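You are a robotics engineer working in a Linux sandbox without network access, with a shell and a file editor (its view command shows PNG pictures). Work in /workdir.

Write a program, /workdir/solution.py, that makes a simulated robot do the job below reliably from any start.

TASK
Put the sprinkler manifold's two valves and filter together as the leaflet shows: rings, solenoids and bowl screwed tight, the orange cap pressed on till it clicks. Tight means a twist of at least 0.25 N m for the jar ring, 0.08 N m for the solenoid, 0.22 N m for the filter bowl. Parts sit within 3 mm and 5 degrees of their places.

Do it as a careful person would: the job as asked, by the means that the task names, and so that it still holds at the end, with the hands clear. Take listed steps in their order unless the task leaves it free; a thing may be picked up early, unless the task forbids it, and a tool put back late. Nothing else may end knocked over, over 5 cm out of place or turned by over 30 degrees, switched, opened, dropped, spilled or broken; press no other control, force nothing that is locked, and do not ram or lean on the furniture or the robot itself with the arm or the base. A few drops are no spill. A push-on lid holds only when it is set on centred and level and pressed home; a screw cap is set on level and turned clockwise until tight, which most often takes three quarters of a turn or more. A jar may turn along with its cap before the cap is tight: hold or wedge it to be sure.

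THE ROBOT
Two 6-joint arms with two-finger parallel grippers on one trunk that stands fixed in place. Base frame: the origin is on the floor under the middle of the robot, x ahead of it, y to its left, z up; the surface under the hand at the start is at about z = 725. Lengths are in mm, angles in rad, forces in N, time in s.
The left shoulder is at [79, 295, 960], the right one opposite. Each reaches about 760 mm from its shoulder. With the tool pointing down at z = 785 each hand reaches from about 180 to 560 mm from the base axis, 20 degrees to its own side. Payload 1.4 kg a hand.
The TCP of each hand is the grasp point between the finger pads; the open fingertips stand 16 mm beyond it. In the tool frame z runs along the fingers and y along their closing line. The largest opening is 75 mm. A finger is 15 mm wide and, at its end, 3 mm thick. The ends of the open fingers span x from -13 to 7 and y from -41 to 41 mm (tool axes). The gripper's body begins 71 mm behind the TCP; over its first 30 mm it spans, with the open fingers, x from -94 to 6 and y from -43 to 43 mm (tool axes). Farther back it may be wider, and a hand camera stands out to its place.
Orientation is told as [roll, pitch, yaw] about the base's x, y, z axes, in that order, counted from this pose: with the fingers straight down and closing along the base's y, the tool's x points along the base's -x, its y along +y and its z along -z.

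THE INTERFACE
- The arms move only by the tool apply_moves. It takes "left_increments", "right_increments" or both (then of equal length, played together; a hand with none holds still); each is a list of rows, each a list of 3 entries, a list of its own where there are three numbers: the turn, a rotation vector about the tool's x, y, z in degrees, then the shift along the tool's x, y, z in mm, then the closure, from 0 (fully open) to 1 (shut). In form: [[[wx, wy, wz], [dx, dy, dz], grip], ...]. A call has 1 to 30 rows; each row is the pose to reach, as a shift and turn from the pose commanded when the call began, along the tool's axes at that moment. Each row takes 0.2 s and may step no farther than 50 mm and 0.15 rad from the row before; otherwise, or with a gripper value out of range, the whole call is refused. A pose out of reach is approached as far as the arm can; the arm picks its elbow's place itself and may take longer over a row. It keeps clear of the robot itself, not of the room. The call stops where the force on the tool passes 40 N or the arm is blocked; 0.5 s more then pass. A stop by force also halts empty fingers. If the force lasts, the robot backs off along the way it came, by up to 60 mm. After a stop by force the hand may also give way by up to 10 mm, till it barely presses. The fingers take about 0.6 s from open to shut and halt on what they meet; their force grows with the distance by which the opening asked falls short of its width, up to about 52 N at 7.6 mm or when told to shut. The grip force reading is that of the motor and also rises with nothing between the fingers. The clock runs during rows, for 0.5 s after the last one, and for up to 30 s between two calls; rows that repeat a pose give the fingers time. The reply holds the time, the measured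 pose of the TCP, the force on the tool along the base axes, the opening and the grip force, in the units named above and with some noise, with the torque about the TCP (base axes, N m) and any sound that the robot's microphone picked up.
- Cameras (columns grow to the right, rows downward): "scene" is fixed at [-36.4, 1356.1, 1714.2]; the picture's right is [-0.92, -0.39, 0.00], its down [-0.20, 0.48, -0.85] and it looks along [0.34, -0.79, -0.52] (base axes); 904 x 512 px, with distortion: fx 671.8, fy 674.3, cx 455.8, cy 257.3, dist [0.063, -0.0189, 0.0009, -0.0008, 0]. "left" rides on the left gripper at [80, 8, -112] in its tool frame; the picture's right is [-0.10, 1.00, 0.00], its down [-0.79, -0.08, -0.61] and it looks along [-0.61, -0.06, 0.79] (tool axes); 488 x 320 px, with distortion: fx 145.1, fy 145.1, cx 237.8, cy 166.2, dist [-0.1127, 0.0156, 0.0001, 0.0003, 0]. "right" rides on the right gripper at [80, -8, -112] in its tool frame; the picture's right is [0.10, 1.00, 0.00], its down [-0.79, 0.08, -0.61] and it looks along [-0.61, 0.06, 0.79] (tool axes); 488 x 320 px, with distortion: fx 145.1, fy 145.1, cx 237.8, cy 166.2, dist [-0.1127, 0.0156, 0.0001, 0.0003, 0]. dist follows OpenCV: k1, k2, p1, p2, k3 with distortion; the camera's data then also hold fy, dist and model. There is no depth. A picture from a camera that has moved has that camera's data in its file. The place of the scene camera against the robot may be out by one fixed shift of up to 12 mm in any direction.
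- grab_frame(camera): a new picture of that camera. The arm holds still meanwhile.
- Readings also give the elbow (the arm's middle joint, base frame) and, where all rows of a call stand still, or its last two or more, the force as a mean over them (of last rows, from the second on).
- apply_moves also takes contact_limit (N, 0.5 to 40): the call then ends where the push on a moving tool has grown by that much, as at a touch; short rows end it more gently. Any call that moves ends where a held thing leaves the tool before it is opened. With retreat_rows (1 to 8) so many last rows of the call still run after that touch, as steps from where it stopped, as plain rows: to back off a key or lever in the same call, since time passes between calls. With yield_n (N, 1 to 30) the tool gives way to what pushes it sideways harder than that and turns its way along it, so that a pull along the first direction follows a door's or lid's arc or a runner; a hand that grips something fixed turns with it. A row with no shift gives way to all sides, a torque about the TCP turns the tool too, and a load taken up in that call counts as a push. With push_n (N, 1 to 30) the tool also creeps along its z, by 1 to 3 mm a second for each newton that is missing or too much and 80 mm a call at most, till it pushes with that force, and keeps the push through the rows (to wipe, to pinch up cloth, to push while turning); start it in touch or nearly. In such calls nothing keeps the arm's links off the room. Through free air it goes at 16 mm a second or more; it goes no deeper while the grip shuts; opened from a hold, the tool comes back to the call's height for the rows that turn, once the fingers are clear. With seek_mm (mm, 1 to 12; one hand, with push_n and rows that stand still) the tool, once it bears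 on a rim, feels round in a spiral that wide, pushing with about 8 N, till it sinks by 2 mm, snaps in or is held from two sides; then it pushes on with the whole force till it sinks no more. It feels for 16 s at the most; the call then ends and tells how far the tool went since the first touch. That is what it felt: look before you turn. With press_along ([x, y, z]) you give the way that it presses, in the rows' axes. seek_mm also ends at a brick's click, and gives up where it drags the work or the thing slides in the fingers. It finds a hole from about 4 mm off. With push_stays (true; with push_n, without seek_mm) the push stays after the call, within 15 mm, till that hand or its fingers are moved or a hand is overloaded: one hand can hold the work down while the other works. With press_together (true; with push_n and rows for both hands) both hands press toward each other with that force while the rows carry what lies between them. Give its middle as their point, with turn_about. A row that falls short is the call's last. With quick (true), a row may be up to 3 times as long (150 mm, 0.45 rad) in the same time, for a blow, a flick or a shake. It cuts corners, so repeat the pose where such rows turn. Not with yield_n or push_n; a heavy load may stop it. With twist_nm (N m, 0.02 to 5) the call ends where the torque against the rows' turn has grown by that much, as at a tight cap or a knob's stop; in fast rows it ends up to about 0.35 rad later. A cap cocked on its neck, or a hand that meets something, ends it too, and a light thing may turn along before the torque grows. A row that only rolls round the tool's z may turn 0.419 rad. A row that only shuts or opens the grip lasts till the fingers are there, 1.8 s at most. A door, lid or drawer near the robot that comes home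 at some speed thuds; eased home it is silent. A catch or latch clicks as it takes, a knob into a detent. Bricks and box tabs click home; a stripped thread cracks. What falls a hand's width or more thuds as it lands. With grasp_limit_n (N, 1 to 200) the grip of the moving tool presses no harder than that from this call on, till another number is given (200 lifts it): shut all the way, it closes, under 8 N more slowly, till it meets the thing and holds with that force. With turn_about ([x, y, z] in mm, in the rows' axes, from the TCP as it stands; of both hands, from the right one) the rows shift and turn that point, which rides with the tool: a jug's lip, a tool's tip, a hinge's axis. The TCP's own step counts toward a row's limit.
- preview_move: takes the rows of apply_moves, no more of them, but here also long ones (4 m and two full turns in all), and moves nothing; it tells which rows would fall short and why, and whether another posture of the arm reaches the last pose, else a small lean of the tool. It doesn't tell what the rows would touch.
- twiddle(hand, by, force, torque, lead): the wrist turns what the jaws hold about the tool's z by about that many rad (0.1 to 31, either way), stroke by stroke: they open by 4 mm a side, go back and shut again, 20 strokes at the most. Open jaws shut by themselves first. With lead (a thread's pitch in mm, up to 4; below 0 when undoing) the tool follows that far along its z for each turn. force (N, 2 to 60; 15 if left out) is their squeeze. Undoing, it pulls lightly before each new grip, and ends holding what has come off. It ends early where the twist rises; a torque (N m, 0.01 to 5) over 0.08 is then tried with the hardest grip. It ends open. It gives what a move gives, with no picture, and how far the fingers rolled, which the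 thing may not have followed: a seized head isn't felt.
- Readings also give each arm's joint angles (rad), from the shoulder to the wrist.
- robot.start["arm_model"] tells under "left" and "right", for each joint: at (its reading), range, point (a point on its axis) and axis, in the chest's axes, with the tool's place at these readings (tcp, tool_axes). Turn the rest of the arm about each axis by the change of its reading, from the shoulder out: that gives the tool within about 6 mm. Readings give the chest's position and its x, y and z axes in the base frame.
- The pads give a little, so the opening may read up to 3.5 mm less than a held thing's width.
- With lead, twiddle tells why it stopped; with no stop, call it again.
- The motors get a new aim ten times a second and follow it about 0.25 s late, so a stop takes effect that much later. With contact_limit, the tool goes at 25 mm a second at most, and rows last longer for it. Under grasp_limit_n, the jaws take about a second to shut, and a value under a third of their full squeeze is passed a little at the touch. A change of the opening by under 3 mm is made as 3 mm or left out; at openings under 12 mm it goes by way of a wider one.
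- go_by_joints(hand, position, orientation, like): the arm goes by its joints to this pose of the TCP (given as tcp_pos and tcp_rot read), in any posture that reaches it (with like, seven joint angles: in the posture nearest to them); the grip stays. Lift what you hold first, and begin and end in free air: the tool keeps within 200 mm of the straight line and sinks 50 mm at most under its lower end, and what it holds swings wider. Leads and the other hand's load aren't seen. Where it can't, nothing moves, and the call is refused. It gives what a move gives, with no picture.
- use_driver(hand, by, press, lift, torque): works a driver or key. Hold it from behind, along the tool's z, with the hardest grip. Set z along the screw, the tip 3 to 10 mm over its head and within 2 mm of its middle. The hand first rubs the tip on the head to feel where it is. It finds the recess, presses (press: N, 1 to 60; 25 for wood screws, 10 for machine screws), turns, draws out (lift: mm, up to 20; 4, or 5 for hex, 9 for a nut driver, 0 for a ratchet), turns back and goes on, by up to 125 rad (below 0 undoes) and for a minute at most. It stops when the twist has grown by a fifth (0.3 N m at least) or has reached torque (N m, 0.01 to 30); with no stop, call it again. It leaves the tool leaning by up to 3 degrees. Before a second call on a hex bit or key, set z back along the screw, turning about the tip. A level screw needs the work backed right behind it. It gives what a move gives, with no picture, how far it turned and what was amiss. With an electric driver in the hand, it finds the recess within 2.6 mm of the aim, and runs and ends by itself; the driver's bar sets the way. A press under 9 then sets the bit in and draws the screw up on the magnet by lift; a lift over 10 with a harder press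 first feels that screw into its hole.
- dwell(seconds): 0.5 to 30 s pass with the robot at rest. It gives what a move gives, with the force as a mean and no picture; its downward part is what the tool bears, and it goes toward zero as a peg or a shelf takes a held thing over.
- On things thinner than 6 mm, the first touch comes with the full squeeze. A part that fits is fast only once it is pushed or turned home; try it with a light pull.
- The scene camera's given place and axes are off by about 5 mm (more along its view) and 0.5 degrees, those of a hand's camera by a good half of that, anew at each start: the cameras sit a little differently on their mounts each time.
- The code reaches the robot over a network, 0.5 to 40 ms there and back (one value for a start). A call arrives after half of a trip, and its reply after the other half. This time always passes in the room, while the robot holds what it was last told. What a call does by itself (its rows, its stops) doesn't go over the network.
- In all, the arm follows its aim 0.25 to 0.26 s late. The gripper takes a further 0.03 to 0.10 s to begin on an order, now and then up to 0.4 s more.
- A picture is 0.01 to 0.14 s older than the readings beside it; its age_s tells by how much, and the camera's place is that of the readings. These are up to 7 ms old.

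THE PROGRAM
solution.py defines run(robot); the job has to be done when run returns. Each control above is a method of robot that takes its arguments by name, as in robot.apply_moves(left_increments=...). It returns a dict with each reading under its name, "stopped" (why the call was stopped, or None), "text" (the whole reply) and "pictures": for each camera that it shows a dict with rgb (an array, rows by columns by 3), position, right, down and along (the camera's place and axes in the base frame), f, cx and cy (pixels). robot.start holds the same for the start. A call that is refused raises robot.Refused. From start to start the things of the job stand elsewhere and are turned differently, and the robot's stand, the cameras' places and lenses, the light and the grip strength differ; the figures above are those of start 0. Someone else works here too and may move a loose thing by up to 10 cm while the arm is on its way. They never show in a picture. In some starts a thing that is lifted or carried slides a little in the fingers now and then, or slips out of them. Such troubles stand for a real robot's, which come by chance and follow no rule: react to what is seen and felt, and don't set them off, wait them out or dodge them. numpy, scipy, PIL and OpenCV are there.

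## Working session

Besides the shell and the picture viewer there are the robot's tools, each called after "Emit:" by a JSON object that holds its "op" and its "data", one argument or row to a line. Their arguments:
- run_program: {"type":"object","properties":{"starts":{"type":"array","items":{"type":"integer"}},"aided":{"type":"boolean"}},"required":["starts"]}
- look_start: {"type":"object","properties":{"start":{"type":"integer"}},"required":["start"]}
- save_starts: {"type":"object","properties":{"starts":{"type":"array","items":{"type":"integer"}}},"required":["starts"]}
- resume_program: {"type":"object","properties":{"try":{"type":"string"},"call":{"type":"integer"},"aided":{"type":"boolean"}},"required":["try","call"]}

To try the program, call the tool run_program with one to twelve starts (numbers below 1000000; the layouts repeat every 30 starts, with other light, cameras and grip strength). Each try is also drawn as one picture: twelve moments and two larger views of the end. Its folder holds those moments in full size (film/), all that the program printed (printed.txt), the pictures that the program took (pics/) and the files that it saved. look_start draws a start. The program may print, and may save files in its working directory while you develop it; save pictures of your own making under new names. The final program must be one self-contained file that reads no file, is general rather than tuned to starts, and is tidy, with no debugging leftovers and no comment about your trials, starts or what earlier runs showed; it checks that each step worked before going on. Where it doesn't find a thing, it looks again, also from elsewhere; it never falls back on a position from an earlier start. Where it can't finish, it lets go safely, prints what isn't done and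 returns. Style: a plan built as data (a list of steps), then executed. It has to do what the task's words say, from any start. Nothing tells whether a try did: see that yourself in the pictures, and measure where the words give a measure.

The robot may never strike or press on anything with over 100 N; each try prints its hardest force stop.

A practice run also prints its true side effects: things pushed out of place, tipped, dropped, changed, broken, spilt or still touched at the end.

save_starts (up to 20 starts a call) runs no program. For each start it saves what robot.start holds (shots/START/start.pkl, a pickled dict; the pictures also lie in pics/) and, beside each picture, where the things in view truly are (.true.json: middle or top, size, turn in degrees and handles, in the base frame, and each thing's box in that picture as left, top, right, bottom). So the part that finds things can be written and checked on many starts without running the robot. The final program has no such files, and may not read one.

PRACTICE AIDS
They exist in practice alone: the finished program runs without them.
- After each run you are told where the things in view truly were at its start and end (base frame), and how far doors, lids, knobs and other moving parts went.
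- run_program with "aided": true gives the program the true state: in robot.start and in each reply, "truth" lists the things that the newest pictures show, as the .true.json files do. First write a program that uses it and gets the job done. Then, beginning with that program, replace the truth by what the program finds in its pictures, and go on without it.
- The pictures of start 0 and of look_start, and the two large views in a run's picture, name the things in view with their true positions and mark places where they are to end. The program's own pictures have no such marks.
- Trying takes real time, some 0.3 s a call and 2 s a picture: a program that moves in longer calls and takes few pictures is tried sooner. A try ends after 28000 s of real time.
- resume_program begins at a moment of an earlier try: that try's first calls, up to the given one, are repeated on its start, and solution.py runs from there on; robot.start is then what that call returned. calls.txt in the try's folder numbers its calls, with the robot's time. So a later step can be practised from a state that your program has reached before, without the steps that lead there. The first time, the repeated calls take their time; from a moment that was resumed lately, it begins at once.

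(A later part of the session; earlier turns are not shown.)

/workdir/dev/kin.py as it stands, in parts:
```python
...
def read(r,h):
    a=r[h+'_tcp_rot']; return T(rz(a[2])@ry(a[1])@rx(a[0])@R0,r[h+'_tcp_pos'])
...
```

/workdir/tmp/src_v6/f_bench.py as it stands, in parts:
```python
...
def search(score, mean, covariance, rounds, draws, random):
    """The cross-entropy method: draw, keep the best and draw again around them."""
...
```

```bash
cd /workdir/dev; cat t47.py; cat > t72.py <<'E'
import glob,re
for f in sorted(glob.glob('../runs/02[34]_start*/trace.txt')):
    L=open(f).read().splitlines();on=False;out=[]
    for l in L:
        if 'BEGIN' in l:
            if on and out: print(f.split('/')[2][1:].replace('_start','_'),' '.join(out)[:210])
            on='plunger' in l;out=[]
        if not on: continue
        w=l.split()
        if len(w)<3: continue
        n=re.findall(r'-?\d+\.?\d*',l.split(' ',2)[2])
        if w[1]=='plan': out.append('P'+re.search(r"'(\w)\w+', (-?\d+)",l).expand(r'\1\2'))
        if w[1]=='held': he=f'h({float(n[0]):.1f},{float(n[1]):.1f},{float(n[2]):.1f})t{n[4]}'
        if w[1]=='entry': out.append(he)
        if w[1] in('enter','circled','sink','rocked'): out.append(f'{w[1][0]}{float(n[2]):.1f}')
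        if w[1]=='examine' and 'e1.1' in l: out.append('=>z'+n[2]+' '+l.split('TRUE')[-1].split('err')[0])
E
python t72.py
```

```text
from harness import *
import glob
ims=[];L=[];half=float(sys.argv[1])
for a in sys.argv[2:]:
    r,n=a.split(':');fs=sorted(glob.glob(f'../runs/{r.split("_")[0].zfill(3)}_start{r.split("_")[1]}/cases/*.pkl'));f=[x for x in fs if 'begin' not in x and int(x.split('/')[-1][:4])<=int(n)][-1];c=undump(f);p=c['part']
    for v in c['views'][:2]:
        ims+=[closeup(v,p.middle,half,190),closeup(v,p.middle,half,190,[p.body])];L+=[f"{r}:{c['n']} t{c['truth']['tilt'] if c['truth'] else ''}",f'{np.degrees(S.angle_between(p.axis,S.Z)):.0f}']
sheet(ims,8,'/workdir/tmp/a.jpg',L)
23_0 Pl55 h(0.4,0.8,-0.6)t1 e80.0 c78.2 =>z91.2  t0 
23_0 Pr55 h(-0.1,0.6,-1.0)t0 e79.0 s78.9 r76.3 =>z91.4  t0 
23_10 Pl55 h(-0.8,1.0,-2.1)t0 e80.2 c80.8 h(-1.8,0.7,-2.1)t0 e78.8 s77.7 =>z91.5  t0 
23_10 Pr55 h(0.3,0.8,1.2)t1 e80.8 c78.4 =>z92.7  t0 
23_14 Pr55 h(-2.8,-0.9,-1.4)t1 e80.2 c80.3 h(-2.9,-0.7,-2.4)t1 e78.5 =>z91.7  t0 
23_14 Pr55 h(-2.5,-1.3,-2.3)t0 e79.7 c79.8 h(-2.3,-0.7,-2.1)t1 e78.0 =>z90.9  t0 
23_16 Pl55 h(-0.8,-0.4,1.4)t1 e81.7 c80.3 h(-0.8,0.3,-0.0)t3 e79.8 c80.3 h(-1.1,-0.4,-0.6)t4 e80.0 c80.9 h(-0.8,0.1,-0.1)t4 e80.9 c79.4 s78.4 =>z91.4  t0 
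23_16 Pr35 h(-1.0,0.1,-0.4)t0 e79.8 c77.5 =>z89.8  t0 
23_2 Pl55 h(-0.0,0.3,-0.7)t1 e80.0 c78.1 =>z95.8  t0  =>z90.7  t0 
23_2 Pr35 h(-1.0,0.2,-0.1)t1 e81.0 c81.1 h(0.7,0.5,3.1)t1 e78.5 =>z92.0  t0 
23_21 Pr55 h(-2.5,1.4,-1.7)t1 e80.2 c78.6 =>z92.1  t0 
23_21 Pr55 h(-5.0,0.3,-3.6)t0 e78.8 s78.9 r79.1 s79.5 r77.1 =>z91.9  t0 
23_25 Pl55 h(2.2,0.8,-2.0)t1 e79.9 c77.7 =>z91.4  t0 
23_27 Pr55 h(0.1,0.0,-0.3)t1 e79.8 c79.1 s77.4 =>z94.3  t0 
23_27 Pr55 h(-0.8,-0.0,-2.2)t1 e77.3 =>z92.0  t0 
23_3 Pr55 h(0.2,-0.1,-0.5)t1 e79.6 c78.0 =>z94.4  t0 
23_3 Pr35 h(0.5,0.3,-1.1)t1 e79.4 c76.8 =>z90.9  t0 
23_4 Pr55 h(-2.1,-1.2,-1.8)t2 e79.9 c80.2 h(-1.7,-0.2,-2.4)t2 e79.5 c79.8 h(-2.0,-1.2,-2.1)t2 e79.7 c80.0 h(-1.2,-0.8,-2.4)t4 e79.7 c79.8 h(-1.3,-0.3,-2.6)t4 e79.5 c79.8
23_4 Pr35 h(0.0,-0.1,-0.6)t2 e80.1 c80.0 h(0.2,0.6,-0.6)t5 e78.1 =>z90.8  t0 
23_4 Pr35 h(-0.5,-0.0,-1.0)t0 e77.8 =>z90.0  t0 
24_30 Pl55 h(-2.1,0.7,-0.3)t0 e77.3 =>z95.7  t0 
24_30 Pr55 h(-0.1,0.4,-0.1)t0 e81.2 c78.0 =>z91.2  t0 
24_31 Pr55 h(-3.1,-1.9,-3.5)t1 e78.4 =>z95.2  t51 
24_31 Pr55 h(-1.9,-0.1,-3.5)t0 e79.2 s79.1 r79.5 s79.5 r79.8 s79.0 =>z93.0  t11 
24_37 Pl55 h(0.5,1.6,-0.5)t1 e76.7 =>z93.4  t0 
24_37 Pr55 h(1.3,0.1,-0.0)t1 e80.5 c78.0 =>z91.9  t0 
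24_38 Pl55 h(-1.3,-0.8,-0.5)t1 e76.6 =>z90.8  t0 
24_38 Pl-90 Pl80 h(-2.7,1.5,1.8)t168 e81.9 c81.0 h(2.0,-1.1,-0.6)t164 e81.3 c79.0 s78.4 =>z91.2  t180 
24_40 Pl55 h(-1.7,1.0,-1.7)t1 e79.4 c78.4 =>z91.5  t0 
24_40 Pr55 h(-2.4,-0.6,-1.6)t1 e79.6 c80.0 h(-2.5,-0.1,-2.0)t2 e78.3 =>z91.9  t0 
24_42 Pr55 h(-0.3,-0.4,-0.8)t0 e80.0 c79.2 s78.0 =>z91.8  t0 
24_46 Pl55 h(-0.5,0.8,0.7)t1 e80.7 c78.7 s78.0 =>z91.6  t0 
24_46 Pr35 h(-2.5,0.1,-1.9)t1 e79.1 s78.6 =>z90.1  t0 
24_53 Pr55 h(-1.2,0.4,-0.8)t0 e80.0 c79.1 s79.1 r76.2 =>z93.6  t0 
24_53 Pr55 h(-2.8,-0.6,-3.1)t1 e78.8 s78.8 r79.5 s79.7 r73.6 =>z91.1  t0 
24_55 Pr55 h(-0.2,0.4,-0.7)t1 e79.9 c77.5 =>z92.7  t0 
24_55 Pl90 Pl70 h(-0.8,0.2,0.3)t179 e81.1 c78.6 =>z92.0  t180 
24_56 Pr35 h(-0.0,-0.2,2.4)t2 e81.2 c78.1 =>z91.3  t0 
24_56 Pr35 h(-2.2,0.4,-0.2)t1 e80.7 c80.7 h(-1.9,0.6,-0.1)t1 e80.6 c80.2 h(-2.2,0.6,6.6)t1 e83.9 c80.8 h(3.0,1.1,4.7)t23 e80.5 c80.2 h(2.5,1.1,4.7)t19 e80.6 c81.3
```

```bash
cd /workdir/dev; grep "examine plunger.*e1.1" ../runs/024_start30/trace.txt ../runs/023_start2/trace.txt ../runs/024_start56/trace.txt | cut -c1-120; python t47.py 26 24_31:533 24_31:544 24_31:567 24_31:587 24_56:541 24_56:519 24_56:551 24_56:561 $(grep "examine plunger.*e1.1" ../runs/024_start30/trace.txt | awk '{print "24_30:"$1}')
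```

```text
../runs/024_start30/trace.txt:511 examine plunger (40,-1,95.7) t1 q0.30 sh0.55 e1.10 TRUE t0 err(0.2,0.2,3.7)
../runs/024_start30/trace.txt:545 examine plunger (42,-86,91.2) t1 q0.38 sh0.63 e1.10 TRUE t0 err(-0.5,-0.3,-0.8)
../runs/023_start2/trace.txt:495 examine plunger (39,-0,95.8) t2 q0.47 sh0.72 e1.1 TRUE t0 err(0.2,-0.2,3.8)
../runs/023_start2/trace.txt:500 examine plunger (40,1,90.7) t2 q0.38 sh0.63 e1.1 TRUE t0 err(1.2,0.8,-1.3)
../runs/023_start2/trace.txt:542 examine plunger (41,-86,92.0) t2 q0.42 sh0.67 e1.1 TRUE t0 err(0.5,0.3,0.0)
../runs/024_start56/trace.txt:519 examine plunger (40,0,91.3) t1 q0.43 sh0.68 e1.10 TRUE t0 err(-0.8,0.0,-0.7)
```

View /workdir/tmp/a.jpg

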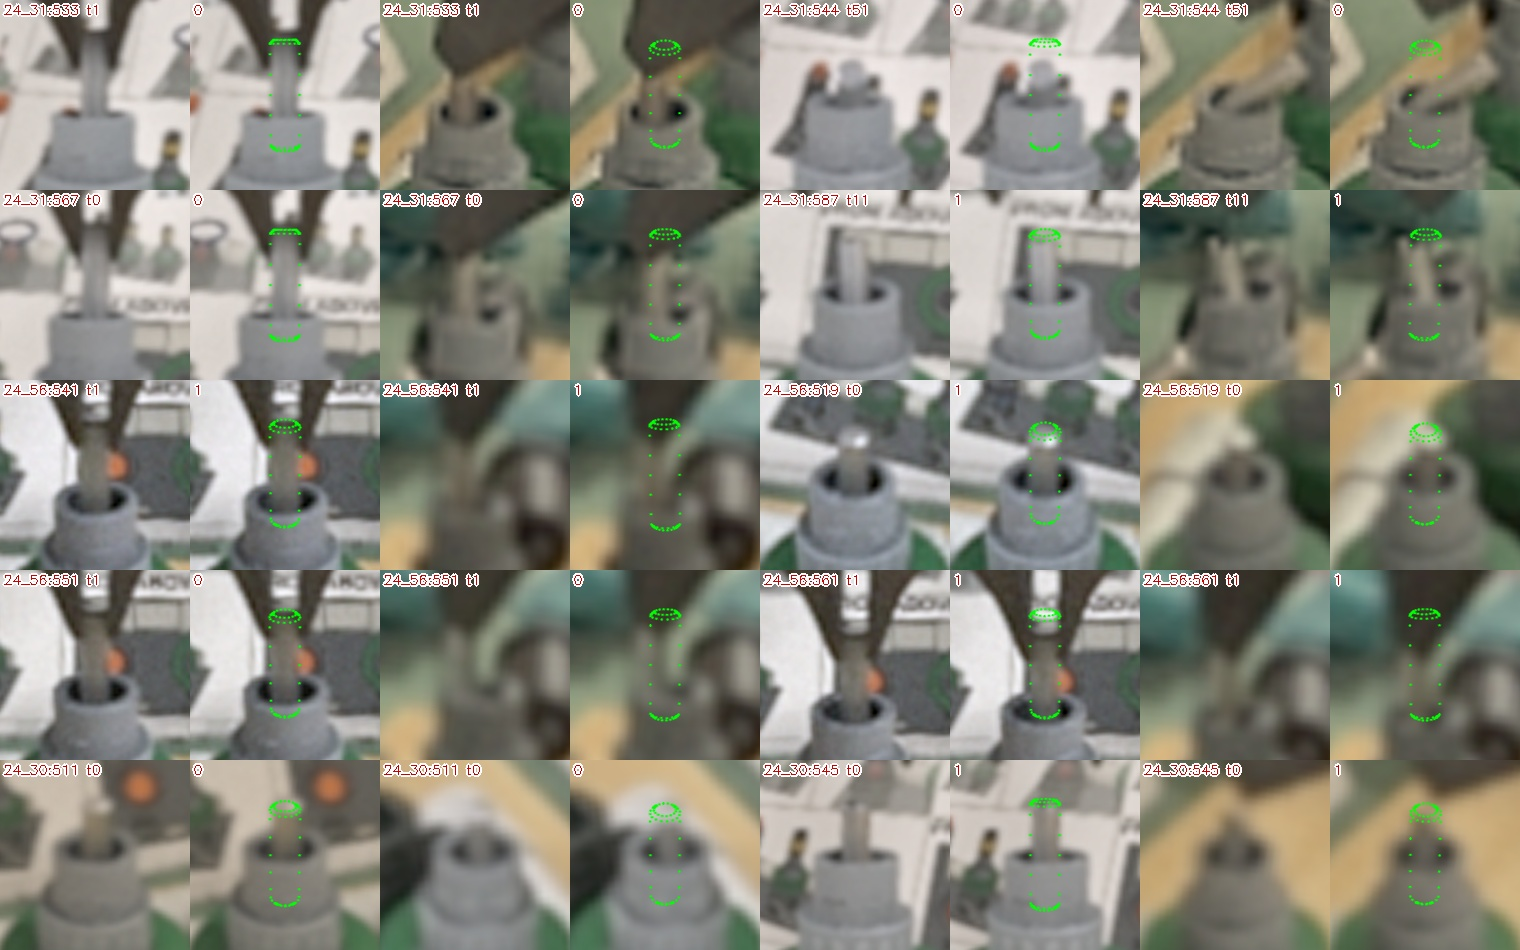

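```bash
cd /workdir; wc -l src/*.py; cat src/k_job.py
```

```text
   126 src/a_geometry.py
   145 src/b_shapes.py
   136 src/c_model.py
   162 src/d_vision.py
   324 src/e_arm.py
   312 src/f_bench.py
   286 src/g_finding.py
   289 src/h_plan.py
   173 src/i_skills.py
   345 src/j_fitting.py
   216 src/k_job.py
  2514 total
# ---------------------------------------------------------------- the job

def valve_steps(port):
    return [Step(DIAPHRAGM, port, Narrow(50, 21, -4 * DEG, 8), 35.3),
            Step(SPRING, port, Narrow(61.3, 5, 10 * DEG), 55, (DIAPHRAGM,)),
            Step(BONNET, port, Narrow(50, 21, -4 * DEG), 46.3),
            Step(RING, port, Narrow(74.6, 16.5, 5 * DEG, 15), 48, (BONNET,), screw, 39.5, .25, 3),
            Step(PLUNGER, port, Narrow(81.5, 4), 77.2, (BONNET,)),
            Step(SOLENOID, port, Narrow(107.2, 4), 88.3, (BONNET, PLUNGER), screw, 83.5, .08, 1.5)]


PLAN = [step for pair in zip(valve_steps("middle valve"), valve_steps("right valve")) for step in pair] + [
    Step(GASKET, "filter", Narrow(50, 20, 12 * DEG), 49, (), push_down, 36.8, lean=16 * DEG),
    Step(SCREEN, "filter", Narrow(50, 13, -5 * DEG), 42, lean=3.5 * DEG),
    Step(BOWL, "filter", Narrow(50, 20, 2.5 * DEG), 48.7, (), screw, 39.5, .22, 3),
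    Step(CAP, "filter", Narrow(130.5, 7.5, 8 * DEG), 126, (BOWL,), snap_on, 119.5)]


def examine(bench, step, part):
    """Measure a part in its pictures; tell whether it is there."""
    finder = Finder(bench, part.kind, [Evidence(view, bench, (part,)) for view in part.views], (part,))
    finds = finder.around(part.pose)
    near = part.kind is step.kind and step.misfit(bench, part.pose)[0] < 30
    for height in np.arange(step.home or step.rest, step.rest + 4, 3) if near else ():
        find = finder.judge(step.pose(bench, height), spread(2.5 * DEG, (.8, .8, 1.5)))
        if find.quality > -.2:
            # In its place a part shows little of its colours, so its outline has to speak for it.
            find.quality = max(find.quality, find.share - (.25 if part.seated else .38))
        finds.append(find)
    best = max(finds, key=lambda find: find.worth)
    found(bench, part, best, part.views, "examine", finds, step)  #dbg
    if best.likely:
        part.pose = best.pose
    return best.likely


def locate(bench, step):
    """The part for a step, seen from close by. If it isn't where it was, it is sought near there
    and then all over the bench."""
    refuted, surveys = [], 0
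    while len(refuted) < 6:
        loose = [part for part in bench.parts if part.kind is step.kind and not part.port]
        if bench.missing(step.kind) and surveys < (1 if loose else 3):
            search_bench(bench, refuted)
            surveys += 1
            continue
        if not loose:
            break
        part = min(loose, key=lambda part: min(step.misfit(bench, part.pose)[0], 35))
        if part.views and examine(bench, step, part) and step.is_placed(bench, part):
            return part
        part.views = bench.look_closely(part.middle)
        if examine(bench, step, part):
            return part
        bench.parts.remove(part)
        refuted.append(part)
        take_stock(bench, part.views, [step.kind], refuted)
    raise Missing(f"the {step.kind.name} is not to be found")


def put_in(bench, step, leg):
    """Set the held part in its place and let go of it; it keeps pictures of the result."""
    arm, part, insertion = leg.arm, leg.arm.part, Insertion(bench, step, leg.arm, leg.put)
    insertion.approach()
    if part.kind.soft:
        insertion.hook()
    else:
        insertion.insert()
    if step.fasten is screw:
        for watcher in insertion.arms[1:]:
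            bench.park(watcher)
        arm.through(arc(arm.aim, insertion.point, 0, 30 * DEG))
    elif step.fasten is snap_on:
        press(arm, insertion.point, range(5, 31, 5))
    let_go(arm)
    part.seated = True
    bench.loosen(.4)
    withdraw(bench, arm)
    part.views = [bench.look(each) for each in (insertion.arms[:1] if step.fasten is screw else insertion.arms)]


def bring(bench, step, part):
    """Carry a part to its place, or as far toward it as one grip allows."""
    leg = step.plan_leg(bench, part)
    if leg is None:
        return dislodge(bench, step, part)
    origin = part.pose
    take(bench, part, leg)
    try:
        put_in(bench, step, leg) if leg.last else set_down(bench, leg)
    except Trouble as trouble:
        note("put back", trouble)  #dbg
        leg.arm.mishaps.append(leg.arm.readings)
        if leg.arm.part:
            with suppress(Trouble):
                leg.arm.straight(clear_of(bench, leg.arm, leg.arm.pose, [leg.arm["opening"]], 6, Z), 5)
            bench.park(bench.other(leg.arm))
            set_down(bench, replace(leg, put=leg.take, target=origin))
        raise trouble


def dislodge(bench, step, part):
    """Do something about a part that cannot be taken as it lies."""
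    if part.kind.soft and norm(part.middle - carry(bench.board, GASKET_STAND)) < 15:
        return unseat(bench, part)
    if part.kind.soft and step.misfit(bench, part.pose)[0] < 8:
        return push_down(bench, step, part)
    bench.parts.sort(key=lambda other: other is part)
    choices = [(part, Grips(end_grips(part.kind)))] * (part.kind.length < 35)
    for thing, grips in chain(choices, ((other, Grips.of(other.kind)) for other in in_the_way(bench, part))):
        if thing is not part:
            thing.views = bench.look_closely(thing.middle)
        leg = (thing is part or examine(bench, step, thing)) and plan_aside(bench, thing, grips)
        if leg:
            take(bench, thing, leg)
            return set_down(bench, leg)
    raise Missed(f"no way to take the {part.kind.name}")


def free_hands(bench):
    """Put down what is still held, open the fingers and draw the hands back from whatever they are at."""
    for arm in bench.arms:
        with suppress(Trouble):
            if arm.part:
                pose = arm.pose @ arm.hold
                floor = bench.on_top(carry(pose, part_balls(arm.part.kind)[:, :3]))[:, 2].max()
                arm.straight(moved(arm.aim, (lowered(arm.part.kind, pose, floor) - pose)[:3, 3]), 8, contact_limit=12)
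        with suppress(Trouble):
            if arm.part:
                let_go(arm)
            elif arm.closure > 1 - (arm["opening"] - 2) / FULL_OPENING:
                arm.set_opening(open_width(arm["opening"] / 2 + 1))
            if bench.room(arm, arm.readings[None], bench.obstacles())[0] < 8 or arm.reply["stopped"]:
                withdraw(bench, arm)


def carry_out(bench, step):
    """Look at the part and make the next move with it, again and again, till the step is seen to be done."""
    idle, misses, lowest, last = 0, 0, np.inf, None
    for number in range(20):
        part = None
        try:
            part = locate(bench, step)
            height = step.misfit(bench, part.pose)[2]
            note("STEP", part.kind.name, step.port, np.array(step.misfit(bench, part.pose)) * [1, 57.3, 1], idle)  #dbg
            if step.is_done(bench, part):
                part.pose, part.port, part.views = step.pose(bench, step.home or step.rest), step.port, []
                for arm in bench.arms:
                    arm.mishaps = arm.mishaps if not number else []
                return
            idle, lowest = (idle + 1, lowest) if height > lowest - 1 else (0, height)
            if step.fasten and step.is_placed(bench, part) and (idle < 2 or height < step.rest - 2.5):
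                part.views = []
                step.fasten(bench, step, part)
            else:
                idle, lowest = 0, np.inf
                bring(bench, step, part)
        except Missing:
            raise
        except (Trouble, bench.robot.Refused) as trouble:
            print(f"{step.kind.name}, {step.port}: {trouble}")
            troubled(bench, step, trouble)  #dbg
            last = trouble
            recover(bench, trouble, part)
            if isinstance(trouble, Blocked):
                raise
            misses += isinstance(trouble, Missed) and step.misfit(bench, part.pose)[0] > 30
            if misses > 2:
                # It may have been something else that was taken for the part.
                misses = 0
                bench.parts.remove(part)
    raise Trouble(last or f"the {step.kind.name} does not stay in its place")


def recover(bench, trouble, part):
    """After a mishap, anything may have been moved."""
    bench.loosen(1.5)
    if isinstance(trouble, Slipped):
        part.pose = frame(EYE, bench.on_top(part.middle[None])[0])
    for each in bench.parts:
        each.views = []
    for arm in bench.arms:
        arm.mishaps.append(arm.readings)
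    free_hands(bench)


def reopen(bench, step):
    """Where a part does not go in, the step before it at that port is checked again."""
    earlier = [other for other in PLAN[:PLAN.index(step)] if other.port == step.port][-1:]
    for part in bench.parts:
        if earlier and part.port == step.port and part.kind is earlier[0].kind:
            part.port = None
    return earlier


def run(robot):
    bench, steps, setbacks = Bench(robot), list(PLAN), 0
    try:
        search_bench(bench)
        while steps:
            try:
                carry_out(bench, steps[0])
                steps.pop(0)
            except Blocked:
                setbacks += 1
                if setbacks > 6:
                    raise
                steps[:0] = reopen(bench, steps[0])
    except (Trouble, robot.Refused) as trouble:
        print(f"Given up: {trouble}. Not done:", "; ".join(f"{step.kind.name} ({step.port})" for step in steps))
    free_hands(bench)
    for arm in bench.arms:
        with suppress(Trouble):
            bench.park(arm)
    if not steps:
        print("The valves and the filter are put together.")
```

```bash
cd /workdir; cat src/j_fitting.py
```

```text
# ---------------------------------------------------------------- fitting

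@dataclass(frozen=True)
class Narrow:
    """Where a part has to find its way: its lip goes over a post or into a bore."""
    rim: float              # the height of the post's or bore's rim above the board
    radius: float
    slant: float = 0        # the lip comes down with its near edge low over a post, its far edge into a bore
    lip: float = 0          # the height of the lip on the part


@dataclass(frozen=True)
class Step:
    """Heights are those of the part's foot above the board."""
    kind: Kind
    port: str
    narrow: Narrow
    rest: float             # where it comes to rest
    guides: tuple = ()      # the kinds of parts that it is aimed at, if not the port itself
    fasten: object = None   # how it is then screwed or pressed on
    home: float = None      # and where that leaves it
    torque: float = None    # N m
    pitch: float = None
    lean: float = 8 * DEG   # at most, as it rests

    def pose(self, bench, height):
        return bench.manifold @ shift(*PORTS[self.port], height)

    def top(self, bench):
        """The height of whatever stands on the port."""
        return max([self.narrow.rim] + [self.misfit(bench, part.pose)[2] + part.kind.length
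                                        for part in bench.parts if part.port == self.port])

    def plan_leg(self, bench, part):
        rim, slant = self.narrow.rim, self.narrow.slant
        if self.kind.soft:
            return plan_leg(bench, part, self.pose(bench, rim + 3), slants=(slant / 2, slant))
        return plan_leg(bench, part, self.pose(bench, self.rest), sweep=3 if self.torque else 0,
                        slants=(0, slant)[:1 + bool(slant)], rise=self.top(bench) + 11 - self.rest)

    def misfit(self, bench, pose):
        """How far a part is off the port's axis, how it leans and how high it is."""
        local = inverse(self.pose(bench, 0)) @ pose
        middle = carry(local, self.kind.shape.middle) - self.kind.shape.middle
        return norm(middle[:2]), angle_between(local[:3, 2], Z), middle[2]

    def is_placed(self, bench, part):
        offset, lean, height = self.misfit(bench, part.pose)
        return offset < 3.5 and lean < self.lean and height < self.rest + 3.5

    def is_done(self, bench, part):
        _, lean, height = self.misfit(bench, part.pose)
        fast = not self.fasten or lean < 5 * DEG and height < self.home + 2 + part.tight and (part.tight or not self.torque)
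        return self.is_placed(bench, part) and fast


def sight(bench, step, arms, doubtful=False):
    """Measure the held part against its guides in the same pictures, so the cameras' errors cancel."""
    views = [bench.look(arm) for arm in arms]
    parts = [p for p in bench.parts if p.port == step.port and p.kind in step.guides]
    guides = [p.body for p in parts] or placed(bench.manifold, [MOUTHS[step.port]])
    others = [body for body in bench.all_but(*parts) if parts or norm(body[1][:3, 3] - guides[0][1][:3, 3]) > 1]
    others.append((arms[0].part.body[0], arms[0].pose @ arms[0].hold))
    centre = step.pose(bench, step.narrow.rim)[:3, 3]
    for view in views:
        doubt = spread(1e-4, (.9, .9, .2), along(unit(centre - view.eye))[:3, :3])
        motion, _, share = fit_bodies([view], guides, others, centre, doubt, (3,), above=centre[2] - 40)
        note("guide", untwist(motion, centre)[3:], share)  #dbg
        view.pose, view.hands = inverse(motion) @ view.pose, placed(inverse(motion), view.hands)
    check_hold(bench, arms[0], views, doubtful or step.kind.soft)


class Insertion:
    """Sets a held part in its place as one does by hand: it comes down slanting and a little
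    short, slides on till its low edge meets the wall, and straightens as it sinks."""

    def __init__(self, bench, step, arm, near):
        self.bench, self.step, self.arm, self.arms, self.near = bench, step, arm, [arm], near
        self.narrow, self.bias, self.station = step.narrow, np.zeros(6), None
        if step.kind.soft:
            self.forward = unit(near[:3, 1] * [1, 1, 0]) * -np.sign(arm.hold[1, 3])
        else:
            self.forward = unit(np.cross(near[:3, 1], Z))
            self.forward *= np.sign(self.forward @ (near[:3, 3] - self.arm.shoulder[:3, 3]))
        self.across = np.cross(Z, self.forward)
        self.seat = step.rest + self.narrow.lip - self.narrow.rim
        self.above = step.top(bench) + 11 + self.narrow.lip - self.narrow.rim

    @property
    def point(self):
        return self.step.pose(self.bench, self.narrow.rim)[:3, 3]

    def tool(self, up, ahead=0., aside=0., slant=0., roll=0.):
        """The tool's pose with the lip's middle so far from the rim's."""
        level = self.step.pose(self.bench, self.narrow.rim - self.narrow.lip)
        lean = twist(np.r_[roll * self.forward - slant * self.across, np.zeros(3)], self.point + up * Z)
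        tool = lean @ moved(tool_for(level, self.arm.hold, self.near), up * Z)
        return moved(tool, ahead * self.forward + aside * self.across)

    def play(self, *stations):
        """Run on through stations (the arguments of tool), in small steps from each to the next."""
        stations = np.array([np.r_[station, np.zeros(5)][:5] for station in (self.station, *stations)])
        rows = [row for a, b in zip(stations, stations[1:])
                for row in np.linspace(a, b, int(norm((a - b) * [1, 1, 1, 50, 50]) / 2) + 2)[1:]]
        self.station = stations[-1]
        if not self.arm.through([twist(self.bias, self.point) @ self.tool(*row) for row in rows]):
            raise Trouble("the hand was stopped")

    def steer(self):
        """Make up for what the part has lagged sideways."""
        miss = carry((self.tool(*self.station) - self.arm.pose) @ self.arm.hold, self.narrow.lip * Z)[:2]
        if norm(miss) > 1:
            self.bias = self.bias + np.r_[0, 0, 0, np.clip(.6 * miss, -1.5, 1.5), 0]

    def home_in(self, station, across, height, tries=4):
        self.station = station
        self.bias = home_in(self.arm, self.tool(*station), self.point, 5 * Z, across, height, self.bias, tries)

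    @property
    def depth(self):
        """How far the lip is below the rim."""
        lip = carry(self.arm.pose @ self.arm.hold, self.narrow.lip * Z)
        return self.point[2] - lip[2]

    def reachable(self, slant):
        """As much of a slant as the arm can reach."""
        slants = slant * np.linspace(1, 0, 5)
        angles = self.arm.angles_for(np.array([(self.tool(-2, 3, 0, s), self.tool(self.above, 0, 0, s)) for s in slants]))
        return slants[np.minimum(slack(angles).min(1), .04).argmax()]

    def approach(self):
        """Bring the part over whatever stands on the port, and the other hand's camera beside it."""
        bench, step, slant = self.bench, self.step, self.reachable(max(self.narrow.slant, 0))
        bench.travel(self.arm, self.tool(self.above, slant=slant))
        self.arms += watch(bench, self.arm, step.pose(bench, step.top(bench))[:3, 3])
        sight(bench, step, self.arms)
        self.home_in((self.above - 4, 0, 0, slant), 1.2, 2, 3)

    def lower(self, goal, slant=0.):
        """Go down to a height, never far ahead of the part; where it catches, look and rock it."""
        for size in (1, 2, 0):
            before = -np.inf
            while before + 2 < self.depth < -goal - 1.5:
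                before = self.depth
                self.play((max(goal - 2, -before - 9), 0, 0, slant))
                self.steer()
                state(self.bench, self.arm, self.step, "sink")  #dbg
            if self.depth > -goal - 1.5 or not size:
                return self.depth > -goal - 2
            sight(self.bench, self.step, self.arms, size > 1)
            low, rock = max(goal - 2.5, -self.depth - 6), 2.5 * DEG * size
            self.play(*[(low, (1 + size) * np.cos(a), (1 + size) * np.sin(a), self.reachable(-rock * np.cos(a)), -rock * np.sin(a))
                        for a in np.arange(7) * 72 * DEG], (low, 0, 0, slant))
            state(self.bench, self.arm, self.step, "rocked")  #dbg

    def hover(self, ahead, aside, slant, doubtful=False):
        """Come to just above the rim, and aim."""
        up = 4 + self.narrow.radius * abs(slant)
        if self.depth < -up - 35 and not self.lower(up + 5, slant):
            raise Blocked(f"something is in the way of the {self.step.kind.name}")
        self.home_in((up + 1, ahead, aside, slant), 9, 9, 1)
        sight(self.bench, self.step, self.arms, doubtful)
        self.home_in((up, ahead, aside, slant), .5, 1.2)
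        state(self.bench, self.arm, self.step, "entry")  #dbg

    def enter(self):
        """Get the lip past the rim; where it catches, circle a little."""
        _, ahead, aside, slant = self.station
        self.play(*[(-1.2, ahead, aside, slant), (-1.7, 2, aside, slant), (-3.2, 1)] * bool(slant), (-4.5,))
        self.steer()
        state(self.bench, self.arm, self.step, "enter")  #dbg
        if self.depth < 2.2:
            self.play(*[(-3.5, 3 * np.cos(a) - 1.5 * bool(slant), 3 * np.sin(a)) for a in np.arange(8) * 72 * DEG], (-4.5,))
            state(self.bench, self.arm, self.step, "circled")  #dbg
        return self.depth > min(2, -self.seat - 1)

    def insert(self):
        for number, (slanted, aside) in enumerate([(1, 0), (1, 0), (0, 0), (1, 1), (1, -1)]):
            slant = self.reachable(self.narrow.slant * slanted)
            short = np.clip(self.narrow.radius / 4, 1.2, 3) if slant else .4
            self.hover(-short, aside, slant, number > 0)
            if self.enter() and self.lower(self.seat):
                return self.play((self.seat - 1,))
            self.arm.straight(moved(self.arm.aim, (max(self.depth, 0) + 10) * Z), 5)
        raise Blocked(f"the {self.step.kind.name} does not go in")

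    def hook(self):
        """A ring that is held by its wall is hooked over the post, drawn against it and levelled."""
        slant = self.reachable(self.narrow.slant)
        self.hover(-2, 0, slant)
        self.play((2, -2, 0, slant), (2, 2, 0, slant))
        for _ in range(2):
            sight(self.bench, self.step, self.arms)
            miss = (self.arm.pose @ self.arm.hold)[:3, 3] - self.point
            ahead, aside = miss @ self.forward, miss @ self.across
            state(self.bench, self.arm, self.step, "hooked")  #dbg
            if ahead > -.9 and abs(aside) < .6:
                break
            self.play(self.station + (0, .9 * max(-ahead - .3, 0), -.9 * aside, 0, 0))
        self.play((-2, *self.station[1:3], min(slant, 4 * DEG)))
        state(self.bench, self.arm, self.step, "levelled")  #dbg


def press(arm, point, forces, travel=np.inf):
    """Push straight down on a point, harder and harder, till there is a snap or the hand has gone
    so far. The command runs ahead by what the joints give, so the hand keeps its place and its angle."""
    aim, start, bias = arm.aim, arm.pose, np.zeros(6)
    for force in forces:
        angles = arm.angles_for(twist(bias, point) @ aim)
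        arm.follow([angles + arm.give(angles, point, -force * Z)], 3)
        drift = untwist(arm.pose @ inverse(start), point)
        note("press", force, drift[3:], sounds(arm))  #dbg
        if "snap" in arm.reply["text"] or -drift[5] > travel or arm.reply["stopped"]:
            break
        bias = bias - drift * [.5, .5, .5, .75, .75, 0]
    arm.follow([arm.angles_for(aim)], 6)


def snap_on(bench, step, part):
    """Press on the middle of a cap with the shut fingers' lower corner."""
    point, choices, obstacles = carry(part.pose, part.kind.length * Z), [], bench.obstacles()
    for arm in bench.arms:
        offset = point - arm.shoulder[:3, 3]
        swing, tilt = grid(np.arange(-45, 46, 15) * DEG, np.arange(15, 71, 5) * DEG)
        tools = tool_pose(point, np.arctan2(offset[1], offset[0]) + swing, tilt) @ shift(*-CORNERS[0])
        angles = arm.angles_for(moved(tools, 8 * Z))
        costs = reach_cost(angles) + 2 * tilt + abs(swing) + 10 / np.clip(bench.room(arm, angles, obstacles, 0), .1, 7)
        costs = np.where(slack(angles) > .15, costs, np.inf)
        choices.append((costs.min(), arm, tools[costs.argmin()]))
    cost, arm, tool = min(choices, key=lambda choice: choice[0])
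    if cost > 10:
        raise Trouble(f"no way to press on the {part.kind.name}")
    come_near(bench, arm, tool, 0)
    bench.look(arm)
    bias = home_in(arm, moved(tool, 4 * Z), point, 5 * Z, 1, 1.2)
    arm.straight(twist(bias, point) @ moved(tool, -1.5 * Z), 3)
    press(arm, point, range(5, 36, 5))
    withdraw(bench, arm)


def push_down(bench, step, part):
    """Push a ring down its post with the open fingertips, one on its high side and one on its low."""
    rim, width = step.pose(bench, step.narrow.rim)[:3, 3], 2 * step.narrow.radius + 4.5
    stance = Stance(bench, Grips(pinches(part.kind)), step.pose(bench, step.narrow.rim - 2.4), bench.obstacles(part))
    stance.costs += 3 * abs(stance.rolled[:, :3, 0] @ unit(part.axis * [1, 1, 0]))
    _, leg = stance.best(1)
    if leg is None:
        raise Trouble(f"no way to press on the {part.kind.name}")
    above = max(part.middle[2] + part.kind.length / 2 + width / 2 * norm(part.axis[:2]) - rim[2], 0)
    arm, rotation, point = leg.arm, frame(leg.take[:3, :3]), rim + above * Z
    tool = moved(rotation, point - min(carry(rotation, CORNERS[:2]), key=lambda corner: corner[2]))
    come_near(bench, arm, moved(tool, 3 * Z), width)
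    error = arm["opening"] - width
    if abs(error) > .7:
        arm.set_opening(width + 8)
        arm.set_opening(width - error)
    bench.look(arm)
    bias = home_in(arm, moved(tool, 8 * Z), rim, 5 * Z, 9, 9, tries=1)
    bench.look(arm)
    bias = home_in(arm, moved(tool, 3 * Z), rim, 5 * Z, .5, 1.2, bias)
    arm.straight(twist(bias, rim) @ moved(tool, -2 * Z), 2)
    press(arm, point, (1, 2, 3, 4, 5.5, 7, 9, 11, 14, 17, 20, 24, 28), above + 14)
    arm.straight(moved(tool, 4 * Z), 6)
    withdraw(bench, arm)


def best_stroke(bench, part, pose):
    """The grip and the angle for the strokes that screw a part down to a pose."""
    stance, choices = Stance(bench, Grips.of(part.kind), pose, bench.obstacles(part)), []
    for sweep in (13, 11, 9, 7, 5, 3):
        cost, leg = stance.best(sweep)
        choices.append((cost + 25 / sweep, leg, sweep * 10 * DEG))
    _, leg, span = min(choices, key=lambda choice: choice[0])
    if leg is None:
        raise Trouble(f"no way to turn the {part.kind.name}")
    return leg, span


def arc(tool, centre, start, end, step=.14):
    """Poses of the tool on its way clockwise round an upright axis."""
    angles = np.linspace(start, end, int(abs(end - start) / step) + 2)[1:]
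    return twist(np.outer(-angles, np.eye(6)[2]), centre) @ tool


def gauge(bench, step, arm, part):
    """Look at a part on its thread: how high it is, and how far the last stroke has dragged the work."""
    height, expected = step.misfit(bench, part.pose)[2], inverse(arm.pose) @ part.pose
    bench.loosen(1)
    view, part.pose = bench.look(arm), step.pose(bench, height)
    dragged = (part.pose - arm.pose @ expected)[:3, 3] * (1 - Z)
    refit(bench, part, [view], spread(1 * DEG, (.8, .8, 1.5)))
    found(bench, part, None, [view], "screw")  #dbg
    offset, _, height = step.misfit(bench, part.pose)
    if offset > 3.5:
        raise Trouble(f"the {part.kind.name} is off its thread")
    part.pose = step.pose(bench, height)
    return height, dragged


def stroke(arm, part, leg, tools, torque):
    """Grip, turn and let go; tell how far the hand turned and whether the twist stopped it."""
    arm.squeeze(part.kind.squeeze)
    if abs(arm["opening"] - 2 * leg.radius + 1.5) > 4:
        raise Trouble(f"the fingers missed the {part.kind.name}")
    start = arm.pose
    free = arm.through(tools, twist_nm=torque)
    stalled, turned = "torque" in (arm.reply["stopped"] or ""), -rotvec((arm.pose @ inverse(start))[:3, :3])[2]
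    note("turn", turned / DEG, arm["opening"], arm["gripper_force"], "STALL" * stalled, [s for s in sounds(arm) if "torque" not in s])  #dbg
    if free:
        arm.through([arm.pose])
    arm.set_opening(open_width(leg.radius))
    return turned, stalled


def screw(bench, step, part):
    """Turn a part clockwise, stroke by stroke, till it is down and the twist stops the hand at once.
    The strokes begin so as to make up for the arm's lag, and end so as not to drag the board along."""
    leg, span = best_stroke(bench, part, step.pose(bench, step.home))
    arm, grip = leg.arm, inverse(leg.target) @ leg.take
    part.pose = step.pose(bench, step.misfit(bench, part.pose)[2])
    note("stroke", arm.hand, span / DEG, angle_between(leg.take[:3, 2], -Z) / DEG)  #dbg
    come_near(bench, arm, part.pose @ grip, open_width(leg.radius))
    bench.look(arm)
    arm.straight(part.pose @ grip, 7)
    torque, stalls, idle, lag, lead = 1.1 * step.torque, 0, 0., np.zeros(3), np.zeros(3)
    for number in range(int(2 * np.pi * ((step.rest - step.home) / step.pitch + 5) / span)):
        height, dragged = gauge(bench, step, arm, part)
        idle += span * (height < step.home + 1.5)
        if height < step.home + 3:
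            # Fingers that slip on a part that is down have turned it harder than was asked.
            part.tight = stalls >= 2 or idle > 2 * np.pi * (2.5 / step.pitch + 2)
        elif stalls >= 2:
            torque, stalls = 1.5 * torque, 0
        if part.tight or torque > 3 * step.torque:
            break
        tool, centre = part.pose @ grip, part.pose[:3, 3]
        if number:
            lag, lead = (lag + arm.lag(centre) * (1 - Z)) / 2, np.clip(lead - .7 * dragged, -5, 5)
        note("drag", dragged[:2], "lag", lag[:2], "lead", lead[:2], "h", height)  #dbg
        tools = arc(moved(tool, -1.5 * Z), centre, 0, span, .14 if height > step.home + 1.6 else .08)
        turned, stalled = stroke(arm, part, leg, moved(tools, np.linspace(lag, lead, len(tools) + 1)[1:]), torque)
        stalls = stalls + 1 if stalled and turned < 15 * DEG else 0
        part.pose = step.pose(bench, max(height - step.pitch * turned / (2 * np.pi), step.home - 1))
        arm.through(moved(np.array([*arc(part.pose @ grip, centre, turned, 0), part.pose @ grip]), lag))
    withdraw(bench, arm)
```

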